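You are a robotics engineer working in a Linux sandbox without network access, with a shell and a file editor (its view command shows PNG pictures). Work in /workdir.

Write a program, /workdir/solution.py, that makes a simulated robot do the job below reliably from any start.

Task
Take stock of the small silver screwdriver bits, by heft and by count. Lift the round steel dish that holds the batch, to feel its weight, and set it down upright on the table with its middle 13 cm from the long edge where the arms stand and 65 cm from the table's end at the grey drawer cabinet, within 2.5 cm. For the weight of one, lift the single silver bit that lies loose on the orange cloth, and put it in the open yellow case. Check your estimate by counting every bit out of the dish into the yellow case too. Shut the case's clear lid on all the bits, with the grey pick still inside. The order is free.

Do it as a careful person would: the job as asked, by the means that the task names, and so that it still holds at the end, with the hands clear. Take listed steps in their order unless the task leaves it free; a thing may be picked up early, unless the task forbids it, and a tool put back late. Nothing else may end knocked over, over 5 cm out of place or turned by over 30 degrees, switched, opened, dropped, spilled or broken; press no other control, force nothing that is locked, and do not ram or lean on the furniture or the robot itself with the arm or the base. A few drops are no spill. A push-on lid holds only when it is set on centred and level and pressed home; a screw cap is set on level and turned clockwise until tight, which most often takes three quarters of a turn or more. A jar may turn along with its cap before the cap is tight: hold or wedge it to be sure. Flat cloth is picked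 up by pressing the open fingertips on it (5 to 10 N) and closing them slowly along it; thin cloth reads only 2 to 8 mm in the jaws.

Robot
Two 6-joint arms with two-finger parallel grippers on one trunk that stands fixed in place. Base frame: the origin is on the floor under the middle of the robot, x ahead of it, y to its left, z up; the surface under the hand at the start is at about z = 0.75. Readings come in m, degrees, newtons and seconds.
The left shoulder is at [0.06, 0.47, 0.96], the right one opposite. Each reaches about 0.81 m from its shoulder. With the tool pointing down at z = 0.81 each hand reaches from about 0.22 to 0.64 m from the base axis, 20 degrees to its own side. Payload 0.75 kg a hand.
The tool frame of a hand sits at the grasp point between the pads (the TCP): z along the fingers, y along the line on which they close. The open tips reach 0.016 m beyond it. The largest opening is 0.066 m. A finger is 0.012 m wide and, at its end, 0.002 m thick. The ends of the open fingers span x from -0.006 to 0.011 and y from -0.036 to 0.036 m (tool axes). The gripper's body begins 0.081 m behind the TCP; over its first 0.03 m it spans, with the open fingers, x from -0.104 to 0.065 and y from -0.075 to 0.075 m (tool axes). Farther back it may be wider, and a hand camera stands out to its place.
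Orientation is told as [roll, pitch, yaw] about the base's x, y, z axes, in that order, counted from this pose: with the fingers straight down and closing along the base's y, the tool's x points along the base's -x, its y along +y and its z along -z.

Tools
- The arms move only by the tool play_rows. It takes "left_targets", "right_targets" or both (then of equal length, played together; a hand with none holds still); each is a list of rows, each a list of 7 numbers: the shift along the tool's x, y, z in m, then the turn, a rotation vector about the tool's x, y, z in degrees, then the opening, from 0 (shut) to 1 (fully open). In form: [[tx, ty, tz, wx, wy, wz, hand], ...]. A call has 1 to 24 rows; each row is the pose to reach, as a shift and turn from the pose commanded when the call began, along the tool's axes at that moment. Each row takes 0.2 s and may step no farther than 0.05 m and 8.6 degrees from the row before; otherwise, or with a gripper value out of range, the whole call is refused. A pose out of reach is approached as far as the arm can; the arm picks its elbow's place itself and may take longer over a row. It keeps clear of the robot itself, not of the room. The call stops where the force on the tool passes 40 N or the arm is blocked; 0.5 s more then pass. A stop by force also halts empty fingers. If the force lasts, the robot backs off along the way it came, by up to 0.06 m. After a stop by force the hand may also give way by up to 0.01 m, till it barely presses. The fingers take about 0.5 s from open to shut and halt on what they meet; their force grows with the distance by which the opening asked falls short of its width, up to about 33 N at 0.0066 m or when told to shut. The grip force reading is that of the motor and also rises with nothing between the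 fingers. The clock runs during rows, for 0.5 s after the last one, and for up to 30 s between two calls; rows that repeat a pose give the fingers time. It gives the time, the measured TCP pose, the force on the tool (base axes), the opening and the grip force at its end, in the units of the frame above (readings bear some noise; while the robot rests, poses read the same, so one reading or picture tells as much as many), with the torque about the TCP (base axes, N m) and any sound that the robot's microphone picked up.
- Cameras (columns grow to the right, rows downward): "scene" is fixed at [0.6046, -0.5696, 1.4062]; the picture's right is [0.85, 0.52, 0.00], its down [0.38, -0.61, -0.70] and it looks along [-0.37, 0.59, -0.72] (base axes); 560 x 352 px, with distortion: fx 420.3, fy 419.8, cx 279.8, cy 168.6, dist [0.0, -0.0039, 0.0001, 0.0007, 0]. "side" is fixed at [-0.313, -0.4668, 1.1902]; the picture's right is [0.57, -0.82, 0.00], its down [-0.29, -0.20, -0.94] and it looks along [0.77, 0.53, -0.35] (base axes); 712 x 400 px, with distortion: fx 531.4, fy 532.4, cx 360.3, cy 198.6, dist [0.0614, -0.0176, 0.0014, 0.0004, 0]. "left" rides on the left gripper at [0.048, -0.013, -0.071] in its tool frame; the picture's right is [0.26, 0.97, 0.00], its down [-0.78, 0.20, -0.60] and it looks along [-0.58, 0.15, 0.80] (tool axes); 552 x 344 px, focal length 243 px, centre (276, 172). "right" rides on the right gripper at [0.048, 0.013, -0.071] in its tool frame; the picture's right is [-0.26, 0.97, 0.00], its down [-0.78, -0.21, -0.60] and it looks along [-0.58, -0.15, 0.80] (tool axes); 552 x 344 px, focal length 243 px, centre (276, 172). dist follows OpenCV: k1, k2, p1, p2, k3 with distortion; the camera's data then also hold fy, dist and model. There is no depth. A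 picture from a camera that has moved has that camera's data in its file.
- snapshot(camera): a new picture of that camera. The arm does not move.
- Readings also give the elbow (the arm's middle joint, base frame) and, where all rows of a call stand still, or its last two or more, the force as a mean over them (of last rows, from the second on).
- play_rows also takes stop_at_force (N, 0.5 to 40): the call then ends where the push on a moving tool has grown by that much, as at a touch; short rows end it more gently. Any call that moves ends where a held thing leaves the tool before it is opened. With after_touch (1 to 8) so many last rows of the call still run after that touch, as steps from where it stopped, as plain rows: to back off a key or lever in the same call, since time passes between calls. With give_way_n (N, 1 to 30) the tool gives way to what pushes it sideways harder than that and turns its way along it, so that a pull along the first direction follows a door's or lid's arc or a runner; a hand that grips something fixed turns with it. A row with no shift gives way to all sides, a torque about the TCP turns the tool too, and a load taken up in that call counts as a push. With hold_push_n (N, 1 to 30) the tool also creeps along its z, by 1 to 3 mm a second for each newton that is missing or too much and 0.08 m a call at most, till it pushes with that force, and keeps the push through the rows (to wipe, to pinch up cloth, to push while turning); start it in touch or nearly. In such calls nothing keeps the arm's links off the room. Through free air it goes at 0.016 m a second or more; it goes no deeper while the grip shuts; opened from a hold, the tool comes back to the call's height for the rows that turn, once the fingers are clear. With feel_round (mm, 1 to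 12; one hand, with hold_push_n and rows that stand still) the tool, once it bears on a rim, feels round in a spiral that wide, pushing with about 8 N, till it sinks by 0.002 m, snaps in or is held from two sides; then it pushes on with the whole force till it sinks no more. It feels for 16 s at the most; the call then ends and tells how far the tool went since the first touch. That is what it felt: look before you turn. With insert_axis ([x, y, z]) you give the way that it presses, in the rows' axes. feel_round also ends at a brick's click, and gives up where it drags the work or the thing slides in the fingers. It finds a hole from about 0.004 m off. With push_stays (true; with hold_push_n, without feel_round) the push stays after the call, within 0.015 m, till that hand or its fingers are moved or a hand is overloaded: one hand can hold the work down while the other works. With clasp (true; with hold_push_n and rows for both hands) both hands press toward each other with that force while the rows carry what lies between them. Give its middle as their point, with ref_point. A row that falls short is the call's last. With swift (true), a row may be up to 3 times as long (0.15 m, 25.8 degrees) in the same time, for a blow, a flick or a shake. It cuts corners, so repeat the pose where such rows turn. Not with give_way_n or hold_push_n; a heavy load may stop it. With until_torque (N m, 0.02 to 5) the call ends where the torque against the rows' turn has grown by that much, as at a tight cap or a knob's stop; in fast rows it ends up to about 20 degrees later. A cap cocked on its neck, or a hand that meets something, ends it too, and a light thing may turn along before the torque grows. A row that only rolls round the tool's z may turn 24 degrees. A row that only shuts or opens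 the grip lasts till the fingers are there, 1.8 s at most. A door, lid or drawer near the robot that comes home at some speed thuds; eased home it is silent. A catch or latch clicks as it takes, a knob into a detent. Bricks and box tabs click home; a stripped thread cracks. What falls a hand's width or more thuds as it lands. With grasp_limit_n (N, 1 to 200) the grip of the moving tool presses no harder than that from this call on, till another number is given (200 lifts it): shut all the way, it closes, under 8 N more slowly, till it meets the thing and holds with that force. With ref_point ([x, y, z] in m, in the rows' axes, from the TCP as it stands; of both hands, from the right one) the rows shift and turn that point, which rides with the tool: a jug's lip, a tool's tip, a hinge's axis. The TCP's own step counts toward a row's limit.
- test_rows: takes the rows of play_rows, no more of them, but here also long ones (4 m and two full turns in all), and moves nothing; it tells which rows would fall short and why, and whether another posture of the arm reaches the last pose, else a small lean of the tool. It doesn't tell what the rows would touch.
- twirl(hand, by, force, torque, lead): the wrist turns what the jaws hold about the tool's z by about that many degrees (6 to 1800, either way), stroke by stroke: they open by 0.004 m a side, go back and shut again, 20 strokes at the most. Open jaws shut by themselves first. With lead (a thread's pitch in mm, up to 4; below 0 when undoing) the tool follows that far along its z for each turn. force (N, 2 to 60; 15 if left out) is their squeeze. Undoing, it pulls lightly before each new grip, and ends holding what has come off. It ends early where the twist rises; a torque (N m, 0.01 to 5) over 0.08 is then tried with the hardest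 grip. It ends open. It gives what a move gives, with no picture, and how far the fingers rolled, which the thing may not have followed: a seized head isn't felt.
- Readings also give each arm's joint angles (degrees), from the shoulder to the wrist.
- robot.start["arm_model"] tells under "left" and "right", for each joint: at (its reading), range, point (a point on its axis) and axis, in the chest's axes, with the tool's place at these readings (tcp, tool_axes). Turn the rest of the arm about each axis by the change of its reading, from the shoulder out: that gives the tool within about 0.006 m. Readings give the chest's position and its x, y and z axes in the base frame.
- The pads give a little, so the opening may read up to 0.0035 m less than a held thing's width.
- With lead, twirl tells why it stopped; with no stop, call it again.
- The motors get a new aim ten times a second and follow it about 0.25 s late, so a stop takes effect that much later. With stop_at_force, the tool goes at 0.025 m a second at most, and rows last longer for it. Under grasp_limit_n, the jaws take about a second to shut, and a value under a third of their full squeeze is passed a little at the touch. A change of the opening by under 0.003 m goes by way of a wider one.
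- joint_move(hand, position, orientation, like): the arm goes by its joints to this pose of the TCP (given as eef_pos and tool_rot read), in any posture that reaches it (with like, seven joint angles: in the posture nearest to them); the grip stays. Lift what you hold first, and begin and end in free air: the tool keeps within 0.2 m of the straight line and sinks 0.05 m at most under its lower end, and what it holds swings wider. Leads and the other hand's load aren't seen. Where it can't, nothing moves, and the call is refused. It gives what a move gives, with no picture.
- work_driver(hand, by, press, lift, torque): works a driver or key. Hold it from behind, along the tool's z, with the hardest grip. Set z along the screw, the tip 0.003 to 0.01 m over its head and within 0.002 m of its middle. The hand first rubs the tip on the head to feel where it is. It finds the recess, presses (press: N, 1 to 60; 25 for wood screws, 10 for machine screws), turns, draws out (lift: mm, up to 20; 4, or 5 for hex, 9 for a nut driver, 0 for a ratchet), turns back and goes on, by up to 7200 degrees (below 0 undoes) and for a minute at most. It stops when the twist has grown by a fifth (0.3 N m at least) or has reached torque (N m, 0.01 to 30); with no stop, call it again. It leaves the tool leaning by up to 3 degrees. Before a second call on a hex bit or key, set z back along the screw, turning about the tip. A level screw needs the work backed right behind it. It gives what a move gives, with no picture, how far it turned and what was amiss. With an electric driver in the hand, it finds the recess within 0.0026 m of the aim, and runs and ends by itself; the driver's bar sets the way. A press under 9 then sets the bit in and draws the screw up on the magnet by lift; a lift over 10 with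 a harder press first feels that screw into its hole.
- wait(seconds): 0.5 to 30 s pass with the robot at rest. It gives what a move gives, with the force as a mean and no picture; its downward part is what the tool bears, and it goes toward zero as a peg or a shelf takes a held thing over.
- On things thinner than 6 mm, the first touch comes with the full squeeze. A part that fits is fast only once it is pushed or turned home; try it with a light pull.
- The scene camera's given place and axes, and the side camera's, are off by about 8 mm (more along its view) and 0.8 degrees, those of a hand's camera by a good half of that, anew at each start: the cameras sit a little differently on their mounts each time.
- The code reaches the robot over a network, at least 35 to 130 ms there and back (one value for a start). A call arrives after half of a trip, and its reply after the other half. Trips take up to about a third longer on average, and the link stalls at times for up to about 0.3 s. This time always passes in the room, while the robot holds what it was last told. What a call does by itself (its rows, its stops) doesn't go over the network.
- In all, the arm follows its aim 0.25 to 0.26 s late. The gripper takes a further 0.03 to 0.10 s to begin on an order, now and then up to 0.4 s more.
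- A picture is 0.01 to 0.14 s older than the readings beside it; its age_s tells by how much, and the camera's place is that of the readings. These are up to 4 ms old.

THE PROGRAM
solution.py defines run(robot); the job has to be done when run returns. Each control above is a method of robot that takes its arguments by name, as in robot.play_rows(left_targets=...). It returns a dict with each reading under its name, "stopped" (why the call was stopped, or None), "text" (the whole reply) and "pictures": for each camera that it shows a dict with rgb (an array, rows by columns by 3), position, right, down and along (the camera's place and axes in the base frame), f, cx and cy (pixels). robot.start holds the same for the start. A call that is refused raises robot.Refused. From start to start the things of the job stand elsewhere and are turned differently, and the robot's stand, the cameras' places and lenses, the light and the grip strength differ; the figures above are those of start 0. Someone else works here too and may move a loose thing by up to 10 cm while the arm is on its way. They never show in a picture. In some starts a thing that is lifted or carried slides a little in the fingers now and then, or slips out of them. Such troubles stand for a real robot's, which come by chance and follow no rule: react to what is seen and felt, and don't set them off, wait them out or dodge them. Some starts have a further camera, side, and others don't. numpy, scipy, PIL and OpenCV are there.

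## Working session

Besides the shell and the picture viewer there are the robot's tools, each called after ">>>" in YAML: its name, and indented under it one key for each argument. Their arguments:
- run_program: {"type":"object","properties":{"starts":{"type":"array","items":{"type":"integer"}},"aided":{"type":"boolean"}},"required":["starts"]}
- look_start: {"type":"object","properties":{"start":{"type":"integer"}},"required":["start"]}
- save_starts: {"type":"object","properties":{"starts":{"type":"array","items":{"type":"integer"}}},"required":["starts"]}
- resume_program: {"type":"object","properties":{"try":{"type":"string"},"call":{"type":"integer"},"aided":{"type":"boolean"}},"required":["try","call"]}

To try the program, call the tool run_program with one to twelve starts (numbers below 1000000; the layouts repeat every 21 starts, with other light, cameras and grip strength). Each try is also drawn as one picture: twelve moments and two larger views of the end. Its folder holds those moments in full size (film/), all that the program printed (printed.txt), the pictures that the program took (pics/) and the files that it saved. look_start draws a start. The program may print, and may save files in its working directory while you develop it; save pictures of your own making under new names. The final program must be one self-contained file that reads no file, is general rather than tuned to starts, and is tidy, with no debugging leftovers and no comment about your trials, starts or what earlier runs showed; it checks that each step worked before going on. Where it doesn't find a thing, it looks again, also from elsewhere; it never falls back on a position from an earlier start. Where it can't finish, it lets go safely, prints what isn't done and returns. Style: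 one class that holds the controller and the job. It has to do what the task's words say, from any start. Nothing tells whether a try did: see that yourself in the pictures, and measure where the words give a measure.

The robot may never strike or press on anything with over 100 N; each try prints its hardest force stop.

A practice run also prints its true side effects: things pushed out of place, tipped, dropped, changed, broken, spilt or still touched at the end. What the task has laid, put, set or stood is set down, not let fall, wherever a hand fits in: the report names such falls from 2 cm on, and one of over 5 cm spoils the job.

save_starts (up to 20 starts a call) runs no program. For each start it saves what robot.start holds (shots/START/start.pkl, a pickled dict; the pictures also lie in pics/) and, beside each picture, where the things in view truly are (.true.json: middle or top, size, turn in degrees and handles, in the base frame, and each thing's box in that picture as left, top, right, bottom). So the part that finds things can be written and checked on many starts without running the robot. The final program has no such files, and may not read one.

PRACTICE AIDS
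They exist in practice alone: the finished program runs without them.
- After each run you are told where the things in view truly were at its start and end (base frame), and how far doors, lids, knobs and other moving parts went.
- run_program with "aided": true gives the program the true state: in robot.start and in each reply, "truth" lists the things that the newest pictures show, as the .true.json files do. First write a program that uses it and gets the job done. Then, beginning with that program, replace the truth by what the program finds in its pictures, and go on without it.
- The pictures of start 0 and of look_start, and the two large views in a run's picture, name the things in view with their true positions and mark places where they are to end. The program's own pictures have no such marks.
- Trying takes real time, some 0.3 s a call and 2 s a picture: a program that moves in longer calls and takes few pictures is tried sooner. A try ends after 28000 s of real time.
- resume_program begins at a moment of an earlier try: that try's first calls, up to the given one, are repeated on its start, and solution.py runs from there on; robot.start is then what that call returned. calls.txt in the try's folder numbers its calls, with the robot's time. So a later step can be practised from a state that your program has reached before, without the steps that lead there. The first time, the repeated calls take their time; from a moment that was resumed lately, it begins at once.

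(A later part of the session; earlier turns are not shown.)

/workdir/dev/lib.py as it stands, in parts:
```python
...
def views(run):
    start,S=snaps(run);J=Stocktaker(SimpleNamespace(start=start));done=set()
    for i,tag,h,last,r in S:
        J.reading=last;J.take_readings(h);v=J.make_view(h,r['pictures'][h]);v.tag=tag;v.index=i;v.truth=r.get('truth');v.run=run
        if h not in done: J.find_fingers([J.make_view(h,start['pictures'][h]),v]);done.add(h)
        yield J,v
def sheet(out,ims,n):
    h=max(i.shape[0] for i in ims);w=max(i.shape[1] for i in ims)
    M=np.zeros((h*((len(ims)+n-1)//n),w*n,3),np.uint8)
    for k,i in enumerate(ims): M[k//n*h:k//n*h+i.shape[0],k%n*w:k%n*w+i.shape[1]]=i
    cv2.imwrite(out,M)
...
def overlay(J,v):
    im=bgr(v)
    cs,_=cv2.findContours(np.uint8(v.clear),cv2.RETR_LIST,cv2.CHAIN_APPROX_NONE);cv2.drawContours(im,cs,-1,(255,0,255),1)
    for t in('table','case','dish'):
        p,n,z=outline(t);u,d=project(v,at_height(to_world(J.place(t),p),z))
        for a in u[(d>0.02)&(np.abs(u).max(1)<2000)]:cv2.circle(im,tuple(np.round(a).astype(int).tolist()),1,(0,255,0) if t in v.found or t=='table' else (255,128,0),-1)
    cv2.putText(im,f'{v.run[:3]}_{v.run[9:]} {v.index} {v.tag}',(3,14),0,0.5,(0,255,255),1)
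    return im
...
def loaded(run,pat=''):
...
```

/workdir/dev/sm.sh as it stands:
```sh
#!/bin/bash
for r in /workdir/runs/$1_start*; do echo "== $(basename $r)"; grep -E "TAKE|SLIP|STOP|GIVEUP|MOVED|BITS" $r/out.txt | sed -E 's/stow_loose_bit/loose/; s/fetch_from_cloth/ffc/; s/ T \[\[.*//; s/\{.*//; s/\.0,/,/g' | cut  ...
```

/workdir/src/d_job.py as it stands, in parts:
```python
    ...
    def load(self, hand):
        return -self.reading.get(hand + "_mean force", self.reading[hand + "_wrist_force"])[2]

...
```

>>> run_program:
  starts: [40,41,42,43,44,45,46,47,48,49,50,51]
  aided: true

```text
start 40: the program ran to its end; ended at 268 s after 163 calls; force stops 0; side effects: none; picture: runs/013_start40/film.png
truly, at the start (base frame, m): steel parts dish middle [0.38, -0.15, 0.771], turned -90.0 degrees; orange work table top [0.69, 0.472, 0.75], turned -90.0 degrees; driver bit middle [0.316, 0.07, 0.752], turned -90.0 degrees; yellow bit case middle [0.399, 0.04, 0.756], turned -90.0 degrees; driver bit middle [0.396, -0.135, 0.766], turned -90.0 degrees; driver bit middle [0.366, -0.165, 0.766], turned -90.0 degrees; bit case lid middle [0.465, 0.04, 0.786], turned to 125.3 degrees (shut 0.0, open 180.0); plastic opening pick middle [0.393, 0.081, 0.755], turned -90.0 degrees
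truly, at the end (base frame, m): steel parts dish middle [0.37, 0.201, 0.771], turned -83.0 degrees; driver bit middle [0.383, 0.014, 0.756], turned 9.0 degrees; yellow bit case middle [0.391, 0.038, 0.756], turned -88.0 degrees; driver bit middle [0.382, -0.008, 0.756], turned 4.0 degrees; driver bit middle [0.406, -0.011, 0.756], turned 1.0 degrees; bit case lid middle [0.392, 0.038, 0.766], turned to 0.1 degrees (shut 0.0, open 180.0); plastic opening pick middle [0.384, 0.081, 0.755], turned -89.0 degrees
truly, parts that move: bit case lid turns from 0 (shut) to 180 (open) degrees: 125.3 at the start, 0.1 to 126.4 on the way, 0.1 at the end; dryer heat switch slides from 0 (shut) to 9 (open) mm: -0 at the start, -0 to -0 on the way, -0 at the end; socket box switch turns from -12 (shut) to 12 (open) degrees: 12 at the start, 12 to 12 on the way, 12 at the end
One bit weighs 0.1 N; the joints tell no finer than about 1 N.
The dish with its batch weighs about 3.4 N.
By count the batch is 2 bits; with the loose one, 3 lie in the case.

start 41: the program ran to its end; ended at 273 s after 165 calls; force stops 0; side effects: none; picture: runs/013_start41/film.png
truly, at the start (base frame, m): steel parts dish middle [0.33, -0.1, 0.771], turned -90.0 degrees; driver bit middle [0.266, 0.12, 0.752], turned -90.0 degrees; yellow bit case middle [0.349, 0.09, 0.756], turned -90.0 degrees; driver bit middle [0.346, -0.085, 0.766], turned -90.0 degrees; driver bit middle [0.316, -0.115, 0.766], turned -90.0 degrees; bit case lid middle [0.415, 0.09, 0.786], turned to 125.3 degrees (shut 0.0, open 180.0); plastic opening pick middle [0.343, 0.131, 0.755], turned -90.0 degrees; blue parts tray middle [0.57, -0.12, 0.759], turned -87.0 degrees; hair dryer cord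 middle [0.576, 0.258, 0.756]; dusting brush middle [0.594, -0.319, 0.754], turned -6.0 degrees; spare hard drive middle [0.73, -0.12, 0.753], turned -82.0 degrees; spare memory module middle [0.73, -0.24, 0.752], turned -102.0 degrees
truly, at the end (base frame, m): steel parts dish middle [0.317, 0.248, 0.771], turned -88.0 degrees; driver bit middle [0.338, 0.066, 0.756], turned 2.0 degrees; yellow bit case middle [0.347, 0.094, 0.756], turned -90.0 degrees; driver bit middle [0.363, 0.042, 0.756], turned 8.0 degrees; driver bit middle [0.339, 0.047, 0.756], turned 13.0 degrees; bit case lid middle [0.348, 0.094, 0.766], turned to 0.0 degrees (shut 0.0, open 180.0); plastic opening pick middle [0.341, 0.134, 0.755], turned -90.0 degrees; dusting brush middle [0.594, -0.319, 0.754], turned -6.0 degrees; hair dryer cord middle [0.576, 0.258, 0.756]
truly, parts that move: bit case lid turns from 0 (shut) to 180 (open) degrees: 125.3 at the start, 0 to 126.1 on the way, 0 at the end; dryer power switch slides from 0 (shut) to 9 (open) mm: -0 at the start, -0 to -0 on the way, -0 at the end; dryer heat switch slides from 0 (shut) to 9 (open) mm: -0 at the start, -0 to -0 on the way, -0 at the end; socket box switch turns from -12 (shut) to 12 (open) degrees: 12 at the start, 12 to 12 on the way, 12 at the end
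One bit weighs 0.1 N; the joints tell no finer than about 1 N.
The dish with its batch weighs about 3.0 N.
By count the batch is 2 bits; with the loose one, 3 lie in the case.

start 42: the program ran to its end; ended at 298 s after 177 calls; force stops 0; side effects: none; picture: runs/013_start42/film.png
truly, at the start (base frame, m): steel parts dish middle [0.38, -0.25, 0.771], turned -90.0 degrees; orange work table top [0.69, 0.373, 0.75], turned -90.0 degrees; driver bit middle [0.316, -0.03, 0.752], turned -90.0 degrees; yellow bit case middle [0.399, -0.06, 0.756], turned -90.0 degrees; driver bit middle [0.396, -0.235, 0.766], turned -90.0 degrees; driver bit middle [0.366, -0.265, 0.766], turned -90.0 degrees; bit case lid middle [0.465, -0.06, 0.786], turned to 125.3 degrees (shut 0.0, open 180.0); plastic opening pick middle [0.393, -0.019, 0.755], turned -90.0 degrees; blue parts tray middle [0.62, -0.27, 0.759], turned -87.0 degrees; dusting brush middle [0.644, -0.469, 0.754], turned -6.0 degrees
truly, at the end (base frame, m): steel parts dish middle [0.365, 0.102, 0.771], turned -99.0 degrees; orange work table top [0.69, 0.373, 0.75], turned -90.0 degrees; driver bit middle [0.381, -0.09, 0.756], turned 176.0 degrees; yellow bit case middle [0.393, -0.061, 0.756], turned -92.0 degrees; driver bit middle [0.385, -0.112, 0.756], turned -172.0 degrees; driver bit middle [0.404, -0.115, 0.756], turned -174.0 degrees; bit case lid middle [0.394, -0.061, 0.766], turned to 0.0 degrees (shut 0.0, open 180.0); dryer heat switch middle [0.599, 0.487, 0.798], slid to -0.0 (shut 0.0, open 0.009); dryer power switch middle [0.626, 0.483, 0.808], slid to -0.0 (shut 0.0, open 0.009); blue parts tray middle [0.62, -0.27, 0.759], turned -87.0 degrees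; dusting brush middle [0.644, -0.469, 0.754], turned -6.0 degrees; hair dryer middle [0.645, 0.531, 0.792], turned -99.0 degrees
truly, parts that move: bit case lid turns from 0 (shut) to 180 (open) degrees: 125.3 at the start, 0 to 125.6 on the way, 0 at the end; dryer heat switch slides from 0 (shut) to 9 (open) mm: -0 at the start, -0 to -0 on the way, -0 at the end; dryer power switch slides from 0 (shut) to 9 (open) mm: -0 at the start, -0 to -0 on the way, -0 at the end
One bit weighs 0.6 N; the joints tell no finer than about 1 N.
The dish with its batch weighs about 3.1 N.
By count the batch is 2 bits; with the loose one, 3 lie in the case.

start 43: the program ran to its end; ended at 254 s after 154 calls; force stops 0; side effects: none; picture: runs/013_start43/film.png
truly, at the start (base frame, m): steel parts dish middle [0.38, -0.15, 0.771], turned -90.0 degrees; driver bit middle [0.316, 0.07, 0.752], turned -90.0 degrees; yellow bit case middle [0.399, 0.04, 0.756], turned -90.0 degrees; driver bit middle [0.396, -0.135, 0.766], turned -90.0 degrees; driver bit middle [0.366, -0.165, 0.766], turned -90.0 degrees; bit case lid middle [0.465, 0.04, 0.786], turned to 125.3 degrees (shut 0.0, open 180.0); plastic opening pick middle [0.393, 0.081, 0.755], turned -90.0 degrees; blue parts tray middle [0.62, -0.17, 0.759], turned -87.0 degrees; hair dryer cord middle [0.626, 0.208, 0.756]; dusting brush middle [0.644, -0.37, 0.754], turned -6.0 degrees
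truly, at the end (base frame, m): steel parts dish middle [0.37, 0.204, 0.771], turned -81.0 degrees; driver bit middle [0.387, 0.018, 0.756], turned 11.0 degrees; yellow bit case middle [0.39, 0.042, 0.756], turned -86.0 degrees; driver bit middle [0.412, -0.009, 0.756], turned 8.0 degrees; driver bit middle [0.389, -0.006, 0.756], turned -4.0 degrees; bit case lid middle [0.391, 0.042, 0.766], turned to -0.0 degrees (shut 0.0, open 180.0); dryer heat switch middle [0.599, 0.587, 0.798], slid to -0.0 (shut 0.0, open 0.009); plastic opening pick middle [0.381, 0.086, 0.755], turned -87.0 degrees; dusting brush middle [0.644, -0.37, 0.754], turned -6.0 degrees
truly, parts that move: bit case lid turns from 0 (shut) to 180 (open) degrees: 125.3 at the start, -0 to 127.2 on the way, -0 at the end; dryer heat switch slides from 0 (shut) to 9 (open) mm: -0 at the start, -0 to -0 on the way, -0 at the end; socket box switch turns from -12 (shut) to 12 (open) degrees: 12 at the start, 12 to 12 on the way, 12 at the end
One bit weighs 0.8 N; the joints tell no finer than about 1 N.
The dish with its batch weighs about 3.1 N.
By count the batch is 2 bits; with the loose one, 3 lie in the case.

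start 44: the program ran to its end; ended at 284 s after 174 calls; force stops 0; side effects: none; picture: runs/013_start44/film.png
truly, at the start (base frame, m): steel parts dish middle [0.33, -0.15, 0.771], turned -90.0 degrees; driver bit middle [0.266, 0.07, 0.752], turned -90.0 degrees; yellow bit case middle [0.349, 0.04, 0.756], turned -90.0 degrees; driver bit middle [0.346, -0.135, 0.766], turned -90.0 degrees; driver bit middle [0.316, -0.165, 0.766], turned -90.0 degrees; bit case lid middle [0.415, 0.04, 0.786], turned to 125.3 degrees (shut 0.0, open 180.0); plastic opening pick middle [0.343, 0.081, 0.755], turned -90.0 degrees; hair dryer cord middle [0.576, 0.208, 0.756]; blue parts tray middle [0.57, -0.17, 0.759], turned -87.0 degrees; dusting brush middle [0.594, -0.369, 0.754], turned -6.0 degrees; slim disc drive middle [0.731, 0.393, 0.777], turned -94.0 degrees
truly, at the end (base frame, m): steel parts dish middle [0.307, 0.197, 0.771], turned -96.0 degrees; driver bit middle [0.334, 0.018, 0.756], turned 0.0 degrees; yellow bit case middle [0.345, 0.046, 0.756], turned -90.0 degrees; driver bit middle [0.336, -0.005, 0.756], turned 2.0 degrees; driver bit middle [0.361, -0.007, 0.756], turned 10.0 degrees; bit case lid middle [0.346, 0.046, 0.766], turned to 0.1 degrees (shut 0.0, open 180.0); dryer heat switch middle [0.549, 0.587, 0.798], slid to -0.0 (shut 0.0, open 0.009); dusting brush middle [0.594, -0.369, 0.754], turned -6.0 degrees; plastic opening pick middle [0.339, 0.087, 0.755], turned -90.0 degrees; hair dryer cord middle [0.576, 0.208, 0.756]; hair dryer middle [0.595, 0.631, 0.792], turned -99.0 degrees
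truly, parts that move: bit case lid turns from 0 (shut) to 180 (open) degrees: 125.3 at the start, 0.1 to 125.7 on the way, 0.1 at the end; dryer heat switch slides from 0 (shut) to 9 (open) mm: -0 at the start, -0 to -0 on the way, -0 at the end; dryer power switch slides from 0 (shut) to 9 (open) mm: -0 at the start, -0 to -0 on the way, -0 at the end; socket box switch turns from -12 (shut) to 12 (open) degrees: 12 at the start, 12 to 12 on the way, 12 at the end
One bit weighs 0.8 N; the joints tell no finer than about 1 N.
The dish with its batch weighs about 4.1 N.
By count the batch is 2 bits; with the loose one, 3 lie in the case.

start 45: the program ran to its end; ended at 292 s after 179 calls; force stops 0; side effects: none; picture: runs/013_start45/film.png
truly, at the start (base frame, m): steel parts dish middle [0.38, -0.25, 0.771], turned -90.0 degrees; orange work table top [0.69, 0.372, 0.75], turned -90.0 degrees; driver bit middle [0.316, -0.03, 0.752], turned -90.0 degrees; yellow bit case middle [0.399, -0.06, 0.756], turned -90.0 degrees; driver bit middle [0.396, -0.235, 0.766], turned -90.0 degrees; driver bit middle [0.366, -0.265, 0.766], turned -90.0 degrees; bit case lid middle [0.465, -0.06, 0.786], turned to 125.3 degrees (shut 0.0, open 180.0); plastic opening pick middle [0.393, -0.019, 0.755], turned -90.0 degrees; blue parts tray middle [0.62, -0.27, 0.759], turned -87.0 degrees
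truly, at the end (base frame, m): steel parts dish middle [0.366, 0.102, 0.771], turned -100.0 degrees; orange work table top [0.69, 0.372, 0.75], turned -90.0 degrees; driver bit middle [0.381, -0.088, 0.756], turned -171.0 degrees; yellow bit case middle [0.392, -0.061, 0.756], turned -92.0 degrees; driver bit middle [0.403, -0.114, 0.756], turned -179.0 degrees; driver bit middle [0.38, -0.11, 0.756], turned -179.0 degrees; bit case lid middle [0.393, -0.061, 0.766], turned to 0.0 degrees (shut 0.0, open 180.0); dryer heat switch middle [0.599, 0.487, 0.798], slid to -0.0 (shut 0.0, open 0.009); dusting brush middle [0.644, -0.47, 0.754], turned -6.0 degrees; blue parts tray middle [0.62, -0.27, 0.759], turned -87.0 degrees; hair dryer middle [0.645, 0.531, 0.792], turned -99.0 degrees
truly, parts that move: bit case lid turns from 0 (shut) to 180 (open) degrees: 125.3 at the start, 0 to 125.8 on the way, 0 at the end; dryer heat switch slides from 0 (shut) to 9 (open) mm: -0 at the start, -0 to -0 on the way, -0 at the end; socket box switch turns from -12 (shut) to 12 (open) degrees: 12 at the start, 12 to 12 on the way, 12 at the end
One bit weighs 0.1 N; the joints tell no finer than about 1 N.
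The dish with its batch weighs about 3.0 N.
By count the batch is 2 bits; with the loose one, 3 lie in the case.

start 46: the program ran to its end; ended at 326 s after 198 calls; force stops 0; side effects: none; picture: runs/013_start46/film.png
truly, at the start (base frame, m): steel parts dish middle [0.38, -0.1, 0.771], turned -90.0 degrees; orange work table top [0.69, 0.523, 0.75], turned -90.0 degrees; driver bit middle [0.316, 0.12, 0.752], turned -90.0 degrees; yellow bit case middle [0.399, 0.09, 0.756], turned -90.0 degrees; driver bit middle [0.396, -0.085, 0.766], turned -90.0 degrees; driver bit middle [0.366, -0.115, 0.766], turned -90.0 degrees; bit case lid middle [0.465, 0.09, 0.786], turned to 125.3 degrees (shut 0.0, open 180.0); plastic opening pick middle [0.393, 0.131, 0.755], turned -90.0 degrees; hair dryer cord middle [0.626, 0.258, 0.756]
truly, at the end (base frame, m): steel parts dish middle [0.367, 0.251, 0.771], turned -81.0 degrees; orange work table top [0.69, 0.523, 0.75], turned -90.0 degrees; driver bit middle [0.386, 0.061, 0.756], turned 5.0 degrees; yellow bit case middle [0.397, 0.094, 0.756], turned -89.0 degrees; driver bit middle [0.389, 0.04, 0.756], turned -5.0 degrees; driver bit middle [0.416, 0.042, 0.756], turned 1.0 degrees; bit case lid middle [0.398, 0.094, 0.766], turned to 0.0 degrees (shut 0.0, open 180.0); plastic opening pick middle [0.391, 0.132, 0.755], turned -90.0 degrees; dryer heat switch middle [0.599, 0.637, 0.798], slid to -0.0 (shut 0.0, open 0.009); dryer power switch middle [0.626, 0.633, 0.808], slid to -0.0 (shut 0.0, open 0.009); hair dryer cord middle [0.626, 0.258, 0.756]
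truly, parts that move: bit case lid turns from 0 (shut) to 180 (open) degrees: 125.3 at the start, 0 to 125.9 on the way, 0 at the end; dryer heat switch slides from 0 (shut) to 9 (open) mm: -0 at the start, -0 to -0 on the way, -0 at the end; dryer power switch slides from 0 (shut) to 9 (open) mm: -0 at the start, -0 to -0 on the way, -0 at the end; socket box switch turns from -12 (shut) to 12 (open) degrees: 12 at the start, 12 to 12 on the way, 12 at the end
One bit weighs 0.4 N; the joints tell no finer than about 1 N.
slipped at 37 stow_loose_bit/fetch_from_cloth/ferry/put_in_case/travel
One bit weighs -0.1 N; the joints tell no finer than about 1 N.
The dish with its batch weighs about 3.4 N.
By count the batch is 2 bits; with the loose one, 3 lie in the case.

start 47: the program ran to its end; ended at 287 s after 175 calls; force stops 0; side effects: none; picture: runs/013_start47/film.png
truly, at the start (base frame, m): steel parts dish middle [0.33, -0.15, 0.771], turned -90.0 degrees; orange work table top [0.64, 0.472, 0.75], turned -90.0 degrees; driver bit middle [0.266, 0.07, 0.752], turned -90.0 degrees; yellow bit case middle [0.349, 0.04, 0.756], turned -90.0 degrees; driver bit middle [0.346, -0.135, 0.766], turned -90.0 degrees; driver bit middle [0.316, -0.165, 0.766], turned -90.0 degrees; bit case lid middle [0.415, 0.04, 0.786], turned to 125.3 degrees (shut 0.0, open 180.0); plastic opening pick middle [0.343, 0.081, 0.755], turned -90.0 degrees; hair dryer cord middle [0.576, 0.208, 0.756]; blue parts tray middle [0.57, -0.17, 0.759], turned -87.0 degrees
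truly, at the end (base frame, m): steel parts dish middle [0.321, 0.203, 0.771], turned -82.0 degrees; orange work table top [0.64, 0.472, 0.75], turned -90.0 degrees; driver bit middle [0.34, 0.02, 0.756], turned 5.0 degrees; yellow bit case middle [0.346, 0.046, 0.756], turned -90.0 degrees; driver bit middle [0.363, -0.007, 0.756], turned 1.0 degrees; driver bit middle [0.337, -0.004, 0.756], turned 3.0 degrees; bit case lid middle [0.347, 0.046, 0.766], turned to 0.1 degrees (shut 0.0, open 180.0); dusting brush middle [0.594, -0.369, 0.754], turned -6.0 degrees; plastic opening pick middle [0.34, 0.087, 0.755], turned -90.0 degrees; hair dryer cord middle [0.576, 0.208, 0.756]; hair dryer middle [0.595, 0.631, 0.792], turned -99.0 degrees
truly, parts that move: bit case lid turns from 0 (shut) to 180 (open) degrees: 125.3 at the start, 0.1 to 126 on the way, 0.1 at the end; dryer heat switch slides from 0 (shut) to 9 (open) mm: -0 at the start, -0 to -0 on the way, -0 at the end; socket box switch turns from -12 (shut) to 12 (open) degrees: 12 at the start, 12 to 12 on the way, 12 at the end
One bit weighs 0.0 N; the joints tell no finer than about 1 N.
The dish with its batch weighs about 3.1 N.
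By count the batch is 2 bits; with the loose one, 3 lie in the case.

start 48: the program ran to its end; ended at 282 s after 166 calls; force stops 0; side effects: none; picture: runs/013_start48/film.png
truly, at the start (base frame, m): steel parts dish middle [0.33, -0.15, 0.771], turned -90.0 degrees; orange work table top [0.64, 0.472, 0.75], turned -90.0 degrees; driver bit middle [0.266, 0.07, 0.752], turned -90.0 degrees; yellow bit case middle [0.349, 0.04, 0.756], turned -90.0 degrees; driver bit middle [0.346, -0.135, 0.766], turned -90.0 degrees; driver bit middle [0.316, -0.165, 0.766], turned -90.0 degrees; bit case lid middle [0.415, 0.04, 0.786], turned to 125.3 degrees (shut 0.0, open 180.0); plastic opening pick middle [0.343, 0.081, 0.755], turned -90.0 degrees; hair dryer cord middle [0.576, 0.208, 0.756]; blue parts tray middle [0.57, -0.17, 0.759], turned -87.0 degrees
truly, at the end (base frame, m): steel parts dish middle [0.31, 0.198, 0.771], turned -95.0 degrees; orange work table top [0.64, 0.472, 0.75], turned -90.0 degrees; driver bit middle [0.337, 0.016, 0.756], turned 10.0 degrees; yellow bit case middle [0.345, 0.041, 0.756], turned -87.0 degrees; driver bit middle [0.346, -0.007, 0.756], turned -22.0 degrees; driver bit middle [0.365, -0.017, 0.756], turned 3.0 degrees; bit case lid middle [0.346, 0.041, 0.766], turned to 0.0 degrees (shut 0.0, open 180.0); dusting brush middle [0.594, -0.369, 0.754], turned -6.0 degrees; plastic opening pick middle [0.337, 0.081, 0.755], turned -87.0 degrees; hair dryer cord middle [0.576, 0.208, 0.756]; hair dryer middle [0.595, 0.631, 0.792], turned -99.0 degrees
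truly, parts that move: bit case lid turns from 0 (shut) to 180 (open) degrees: 125.3 at the start, 0 to 127.1 on the way, 0 at the end; dryer heat switch slides from 0 (shut) to 9 (open) mm: -0 at the start, -0 to -0 on the way, -0 at the end; dryer power switch slides from 0 (shut) to 9 (open) mm: -0 at the start, -0 to -0 on the way, -0 at the end; socket box switch turns from -12 (shut) to 12 (open) degrees: 12 at the start, 12 to 12 on the way, 12 at the end; tweezers leg turns from 0 (shut) to 5 (open) degrees: -0 at the start, -0 to -0 on the way, -0 at the end
One bit weighs 0.5 N; the joints tell no finer than about 1 N.
The dish with its batch weighs about 3.9 N.
By count the batch is 2 bits; with the loose one, 3 lie in the case.

start 49: the program ran to its end; ended at 281 s after 165 calls; force stops 0; side effects: none; picture: runs/013_start49/film.png
truly, at the start (base frame, m): steel parts dish middle [0.33, -0.15, 0.771], turned -90.0 degrees; orange work table top [0.64, 0.472, 0.75], turned -90.0 degrees; driver bit middle [0.266, 0.07, 0.752], turned -90.0 degrees; yellow bit case middle [0.349, 0.04, 0.756], turned -90.0 degrees; driver bit middle [0.346, -0.135, 0.766], turned -90.0 degrees; driver bit middle [0.316, -0.165, 0.766], turned -90.0 degrees; bit case lid middle [0.415, 0.04, 0.786], turned to 125.3 degrees (shut 0.0, open 180.0); plastic opening pick middle [0.343, 0.081, 0.755], turned -90.0 degrees; blue parts tray middle [0.57, -0.17, 0.759], turned -87.0 degrees
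truly, at the end (base frame, m): steel parts dish middle [0.31, 0.201, 0.771], turned -94.0 degrees; driver bit middle [0.335, 0.016, 0.756], turned 4.0 degrees; yellow bit case middle [0.342, 0.043, 0.756], turned -88.0 degrees; driver bit middle [0.361, -0.009, 0.756], turned 12.0 degrees; driver bit middle [0.336, -0.008, 0.756], turned 2.0 degrees; bit case lid middle [0.343, 0.043, 0.766], turned to 0.0 degrees (shut 0.0, open 180.0); dusting brush middle [0.594, -0.369, 0.754], turned -6.0 degrees; plastic opening pick middle [0.335, 0.085, 0.755], turned -88.0 degrees; hair dryer middle [0.595, 0.631, 0.792], turned -99.0 degrees; hair dryer cord middle [0.576, 0.208, 0.756]; blue parts tray middle [0.57, -0.17, 0.759], turned -87.0 degrees
truly, parts that move: bit case lid turns from 0 (shut) to 180 (open) degrees: 125.3 at the start, 0 to 125.9 on the way, 0 at the end; dryer heat switch slides from 0 (shut) to 9 (open) mm: -0 at the start, -0 to -0 on the way, -0 at the end; socket box switch turns from -12 (shut) to 12 (open) degrees: 12 at the start, 12 to 12 on the way, 12 at the end
One bit weighs 0.1 N; the joints tell no finer than about 1 N.
The dish with its batch weighs about 2.7 N.
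By count the batch is 2 bits; with the loose one, 3 lie in the case.

start 50: the program ran to its end; ended at 269 s after 159 calls; force stops 0; side effects: none; picture: runs/013_start50/film.png
truly, at the start (base frame, m): steel parts dish middle [0.33, -0.1, 0.771], turned -90.0 degrees; driver bit middle [0.266, 0.12, 0.752], turned -90.0 degrees; yellow bit case middle [0.349, 0.09, 0.756], turned -90.0 degrees; driver bit middle [0.346, -0.085, 0.766], turned -90.0 degrees; driver bit middle [0.316, -0.115, 0.766], turned -90.0 degrees; bit case lid middle [0.415, 0.09, 0.786], turned to 125.3 degrees (shut 0.0, open 180.0); plastic opening pick middle [0.343, 0.131, 0.755], turned -90.0 degrees; blue parts tray middle [0.57, -0.12, 0.759], turned -87.0 degrees; hair dryer cord middle [0.576, 0.258, 0.756]; dusting brush middle [0.594, -0.319, 0.754], turned -6.0 degrees
truly, at the end (base frame, m): steel parts dish middle [0.32, 0.251, 0.771], turned -82.0 degrees; driver bit middle [0.337, 0.066, 0.756], turned 0.0 degrees; yellow bit case middle [0.346, 0.093, 0.756], turned -89.0 degrees; driver bit middle [0.336, 0.044, 0.756], turned 4.0 degrees; driver bit middle [0.363, 0.041, 0.756], turned 1.0 degrees; bit case lid middle [0.347, 0.093, 0.766], turned to 0.1 degrees (shut 0.0, open 180.0); plastic opening pick middle [0.34, 0.134, 0.755], turned -89.0 degrees; hair dryer cord middle [0.576, 0.258, 0.756]; dusting brush middle [0.594, -0.319, 0.754], turned -6.0 degrees
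truly, parts that move: bit case lid turns from 0 (shut) to 180 (open) degrees: 125.3 at the start, 0.1 to 125.9 on the way, 0.1 at the end; dryer heat switch slides from 0 (shut) to 9 (open) mm: -0 at the start, -0 to -0 on the way, -0 at the end; socket box switch turns from -12 (shut) to 12 (open) degrees: 12 at the start, 12 to 12 on the way, 12 at the end
One bit weighs -0.1 N; the joints tell no finer than about 1 N.
The dish with its batch weighs about 3.0 N.
By count the batch is 2 bits; with the loose one, 3 lie in the case.

start 51: the program ran to its end; ended at 257 s after 156 calls; force stops 0; side effects: none; picture: runs/013_start51/film.png
truly, at the start (base frame, m): steel parts dish middle [0.33, -0.15, 0.771], turned -90.0 degrees; driver bit middle [0.266, 0.07, 0.752], turned -90.0 degrees; yellow bit case middle [0.349, 0.04, 0.756], turned -90.0 degrees; driver bit middle [0.346, -0.135, 0.766], turned -90.0 degrees; driver bit middle [0.316, -0.165, 0.766], turned -90.0 degrees; bit case lid middle [0.415, 0.04, 0.786], turned to 125.3 degrees (shut 0.0, open 180.0); plastic opening pick middle [0.343, 0.081, 0.755], turned -90.0 degrees; hair dryer cord middle [0.576, 0.208, 0.756]; blue parts tray middle [0.57, -0.17, 0.759], turned -87.0 degrees; dusting brush middle [0.594, -0.369, 0.754], turned -6.0 degrees
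truly, at the end (base frame, m): steel parts dish middle [0.317, 0.204, 0.771], turned -85.0 degrees; driver bit middle [0.339, 0.015, 0.756], turned 5.0 degrees; yellow bit case middle [0.344, 0.036, 0.756], turned -88.0 degrees; driver bit middle [0.34, -0.011, 0.756], turned 7.0 degrees; driver bit middle [0.365, -0.011, 0.756], turned 9.0 degrees; bit case lid middle [0.345, 0.036, 0.766], turned to 0.0 degrees (shut 0.0, open 180.0); dusting brush middle [0.594, -0.369, 0.754], turned -6.0 degrees; plastic opening pick middle [0.338, 0.084, 0.755], turned -88.0 degrees; hair dryer cord middle [0.576, 0.208, 0.756]
truly, parts that move: bit case lid turns from 0 (shut) to 180 (open) degrees: 125.3 at the start, 0 to 126.1 on the way, 0 at the end; dryer heat switch slides from 0 (shut) to 9 (open) mm: -0 at the start, -0 to -0 on the way, -0 at the end; dryer power switch slides from 0 (shut) to 9 (open) mm: -0 at the start, -0 to -0 on the way, -0 at the end; socket box switch turns from -12 (shut) to 12 (open) degrees: 12 at the start, 12 to 12 on the way, 12 at the end
One bit weighs 0.5 N; the joints tell no finer than about 1 N.
The dish with its batch weighs about 3.5 N.
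By count the batch is 2 bits; with the loose one, 3 lie in the case.
```

```bash
cd /workdir && dev/sm.sh 013 | grep -v -E "TAKE True|BITS|survey" ; for r in runs/013_start*; do echo $(basename $r) $(grep -v carry_dish $r/out.txt | grep -o "HOLD top [0-9.]*" | cut -c10- | sort | uniq -c | tail -3) "| dish" $(grep carry_dish $r/out.txt | grep -o "HOLD top [0-9.]*" | cut -c10- | sort | tail -1) $(grep "'table'" $r/out.txt | tail -1 | sed -E "s/.*\('table', (.*\], [-0-9.]*).*/\1/") $(grep "place_dish.*LOOK" $r/out.txt | tail -1 | sed -E "s/.*(dish \[[^]]*\]).*(T\[[^]]*\]).*/\1 \2/"); done
```

```text
== 013_start40
== 013_start41
== 013_start42
== 013_start43
123 count_out/ferry/inspect/look_at l LOOK  case [383.2, 42.0] 2.5 MOVED T[393, 43.0] dish [359.3, 204.6] T[370, 204.0] 
== 013_start44
== 013_start45
== 013_start46
   SLIPPED 37 stopped in row 9 (left hand): the held thing left the tool; the commanded pose is now the measured one thud
== 013_start47
32 loose/ffc/look_at l LOOK  case [348.6, 37.5] -0.2 T[349, 40.0] dish [536, -92.4] MOVED T[330, -150.0] 
61 loose/ffc/ferry/inspect/look_at l LOOK  case [347.9, 38.8] -0.6 T[349, 42.0] dish [328.8, -151.7] MOVED T[330, -150.0] 
== 013_start48
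== 013_start49
== 013_start50
== 013_start51
013_start40 1 0.802 9 0.803 1 0.814 | dish 0.844 [238.8, -449.9], -0.2 dish [377.6, 200.1] T[370.0, 201.0]
013_start41 1 0.800 9 0.803 1 0.812 | dish 0.843 [145.4, -412.5], -2.8 dish [320.4, 239.0] T[317.0, 248.0]
013_start42 1 0.801 9 0.803 1 0.813 | dish 0.843 [227.7, -548.6], -0.5 dish [367.1, 103.3] T[365.0, 102.0]
013_start43 8 0.803 1 0.804 1 0.814 | dish 0.840 [217.4, -447.2], -0.4 dish [359.4, 204.5] T[370.0, 204.0]
013_start44 1 0.799 9 0.803 1 0.811 | dish 0.842 [180.8, -449.3], 0.7 dish [302.0, 197.4] T[307.0, 197.0]
013_start45 9 0.803 1 0.804 1 0.815 | dish 0.841 [231.7, -541.1], 0.7 dish [357.1, 116.2] T[366.0, 102.0]
013_start46 1 0.804 1 0.815 1 0.816 | dish 0.842 [228.9, -400.4], -0.2 dish [363.9, 248.6] T[367.0, 251.0]
013_start47 3 0.766 10 0.803 1 0.815 | dish 0.842 [179.2, -455.8], -0.8 dish [317.8, 201.2] T[321.0, 203.0]
013_start48 9 0.803 1 0.804 1 0.815 | dish 0.845 [181.8, -449.8], -0.0 dish [308.0, 194.7] T[310.0, 198.0]
013_start49 8 0.803 1 0.804 1 0.814 | dish 0.841 [173.7, -454.1], -0.9 dish [305.8, 197.1] T[310.0, 201.0]
013_start50 1 0.804 1 0.805 1 0.816 | dish 0.840 [189.0, -402.8], -0.4 dish [322.0, 249.1] T[320.0, 251.0]
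013_start51 1 0.801 9 0.803 1 0.813 | dish 0.842 [181.1, -449.4], 0.7 dish [323.2, 205.2] T[317.0, 204.0]
```

```bash
cd /workdir && grep -n "^32 .*LOOK" runs/013_start47/out.txt | cut -c1-250; grep -h "BITS stow_loose_bit/fetch_from_cloth/ferry/pick/line_up" runs/013*/out.txt | cut -c55-130; python3 - <<'E'
import os;os.chdir('/workdir')
exec(open('dev/lib.py').read())
ims=[overlay(J,v) for J,v in loaded('013_start47','#(30|32)#')]
sheet('view/a.png',ims,2)
E
```

```text
40:32 stow_loose_bit/fetch_from_cloth/look_at l LOOK  case [348.6, 37.5] -0.2 T[349.0, 40.0] dish [536.0, -92.4] MOVED T[330.0, -150.0] {'case': (True, 58, 68, False), 'dish': (True, 32, 53, True)} 
e_up [(322.0, 70.0, 90, 0.32)] T [[316.0, 70.0, 752.0], [396.0, -135.0, 766.
e_up [(267.0, 112.0, 90, 0.31)] T [[266.0, 120.0, 752.0], [346.0, -85.0, 766
e_up [(315.0, -29.0, 90, 0.39)] T [[316.0, -30.0, 752.0], [396.0, -235.0, 76
e_up [(301.0, 72.0, 90, 0.26)] T [[316.0, 70.0, 752.0], [396.0, -135.0, 766.
e_up [(261.0, 73.0, 90, 0.32)] T [[266.0, 70.0, 752.0], [346.0, -135.0, 766.
e_up [(308.0, -20.0, 90, 0.46)] T [[316.0, -30.0, 752.0], [396.0, -235.0, 76
e_up [(311.0, 120.0, 90, 0.3)] T [[316.0, 120.0, 752.0], [396.0, -85.0, 766.
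e_up [(312.0, 80.0, 105, 0.25)] T [[317.0, 82.0, 752.0], [396.0, -85.0, 766.
e_up [(264.0, 70.0, 90, 0.26)] T [[266.0, 70.0, 752.0], [346.0, -135.0, 766.
e_up [(261.0, 69.0, 90, 0.25)] T [[266.0, 70.0, 752.0], [346.0, -135.0, 766.
e_up [(260.0, 67.0, 90, 0.28)] T [[266.0, 70.0, 752.0], [346.0, -135.0, 766.
e_up [(266.0, 120.0, 90, 0.29)] T [[266.0, 120.0, 752.0], [346.0, -85.0, 766
e_up [(270.0, 72.0, 90, 0.37)] T [[266.0, 70.0, 752.0], [346.0, -135.0, 766.
```

View /workdir/view/a.png

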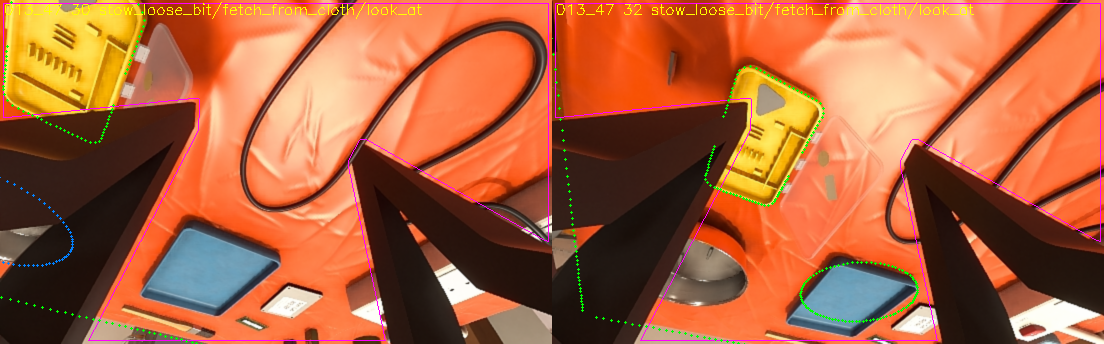

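```bash
cd /workdir && python3 - <<'E'
import pickle,glob,numpy as np
for t in('dish','case'):
    q=np.array([v['quality'][t][:3] for f in glob.glob('runs/01[23]*/views.pkl') for v in pickle.load(open(f,'rb')) if t in v['found']],float)
    r=q[:,1]/q[:,2];print(t,len(q),np.percentile(r,[0,1,2,5,10,25,50]).round(2))
    q=[(v['quality'][t],v['tag'][-40:]) for f in glob.glob('runs/01[23]*/views.pkl') for v in pickle.load(open(f,'rb')) if t not in v['found'] and t in v['quality'] and v['quality'][t][0]]
    print(' spotted but unfit',len(q),q[:12])
    q=[(v['tag'][-40:],v['index'],f[5:16]) for f in glob.glob('runs/01[23]*/views.pkl') for v in pickle.load(open(f,'rb')) if t not in v['found'] and ((t=='case' and ('put_in_case' in v['tag'] or 'ferry/inspect' in v['tag'])) or (t=='dish' and ('carry_dish' in v['tag'] or 'count_out/inspect' in v['tag'] or 'place_dish' in v['tag'])))]
    print(' not found though wanted',len(q),q[:12])
E
```

```text
dish 572 [0.6  0.78 0.82 0.86 0.93 0.96 1.  ]
 spotted but unfit 24 [((True, 21, 36), 'stow_loose_bit/inspect/look_at'), ((True, 27, 83), 'stow_loose_bit/fetch_from_cloth/look_at'), ((True, 16, 34), 't/fetch_from_cloth/ferry/inspect/look_at'), ((True, 20, 36), 'count_out/ferry/inspect/look_at'), ((True, 17, 35), 'count_out/ferry/inspect/look_at'), ((True, 21, 38), 'stow_loose_bit/inspect/look_at'), ((True, 23, 37), 't/fetch_from_cloth/ferry/inspect/look_at'), ((True, 17, 37), 'count_out/ferry/inspect/look_at'), ((True, 15, 52), 'survey'), ((True, 50, 90), 'survey'), ((True, 18, 67), 'survey'), ((True, 21, 54), 'survey')]
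 not found though wanted 0 []
case 647 [0.61 0.68 0.7  0.75 0.79 0.96 1.  ]
 spotted but unfit 6 [((True, 48, 88), 'count_out/inspect/look_at'), ((True, 20, 45), 'e_bit/fetch_from_cloth/ferry/put_in_case'), ((True, 14, 45), 'e_bit/fetch_from_cloth/ferry/put_in_case'), ((True, 31, 55), 'count_out/inspect/look_at'), ((True, 30, 52), 'count_out/inspect/look_at'), ((True, 30, 53), 'count_out/inspect/look_at')]
 not found though wanted 2 [('e_bit/fetch_from_cloth/ferry/put_in_case', 40, '012_start3/'), ('e_bit/fetch_from_cloth/ferry/put_in_case', 42, '012_start3/')]
```

```bash
cd /workdir && grep -E "^(3[7-9]|4[0-8]) " runs/012_start3/out.txt | sed 's/stow_loose_bit.fetch_from_cloth.ferry.//' | cut -c1-170; python3 - <<'E'
import os;os.chdir('/workdir')
exec(open('dev/lib.py').read())
ims=[overlay(J,v) for J,v in loaded('012_start3','put_in_case')][:4]+[overlay(J,v) for J,v in loaded('013_start44','put_in_case')][1:6:2][:2]
sheet('view/a.png',ims,3)
E
```

```text
37 pick/weigh r t 58.5 to [309.0, -21.1, 813.3] [90.0, 0.0, 0.0] err [-0.0, 0.1, 0.6] gap 0.0028 Fz -8.0 
38 pick/weigh r t 60.5 to [309.0, -21.1, 801.3] [90.0, 0.0, 0.0] err [0.3, 0.9, 0.4] gap 0.0028 Fz 4.0 
39 put_in_case/travel r t 64.7 to [387.4, -78.3, 800.0] [1.0, 0.0, 0.0] err [-1.0, -0.3, -0.5] gap 0.0028 Fz 4.1 
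40 put_in_case r LOOK  {'case': (True, 20, 45)} 
41 put_in_case/travel r t 67.0 to [387.4, -78.3, 790.0] [1.0, 0.0, 0.0] err [1.3, -0.3, 0.4] gap 0.0028 Fz 5.6 
42 put_in_case r LOOK  {'case': (True, 14, 45)} 
43 put_in_case/travel r t 69.3 to [387.4, -78.3, 790.0] [1.0, 0.0, 0.0] err [-1.2, -1.4, -2.0] gap 0.0028 Fz 4.1 
44 put_in_case r LOOK  case [393.8, -49.4] 1.0 T[399.0, -60.0] {'case': (False, 35, 35, False)} 
45 put_in_case r t 71.2 to [387.3, -78.0, 766.0] [1.0, 0.0, 0.0] err [0.7, 1.6, 2.0] gap 0.0028 Fz 4.1 
46 put_in_case r t 72.6 to [387.3, -78.0, 755.0] [1.0, 0.0, 0.0] err [0.8, 0.5, 0.1] gap 0.0028 Fz 3.9 
48 put_in_case r t 75.7 to [387.3, -78.0, 803.0] [1.0, 0.0, 0.0] err [-2.4, 0.8, -0.4] gap 0.0095 Fz -8.7 
```

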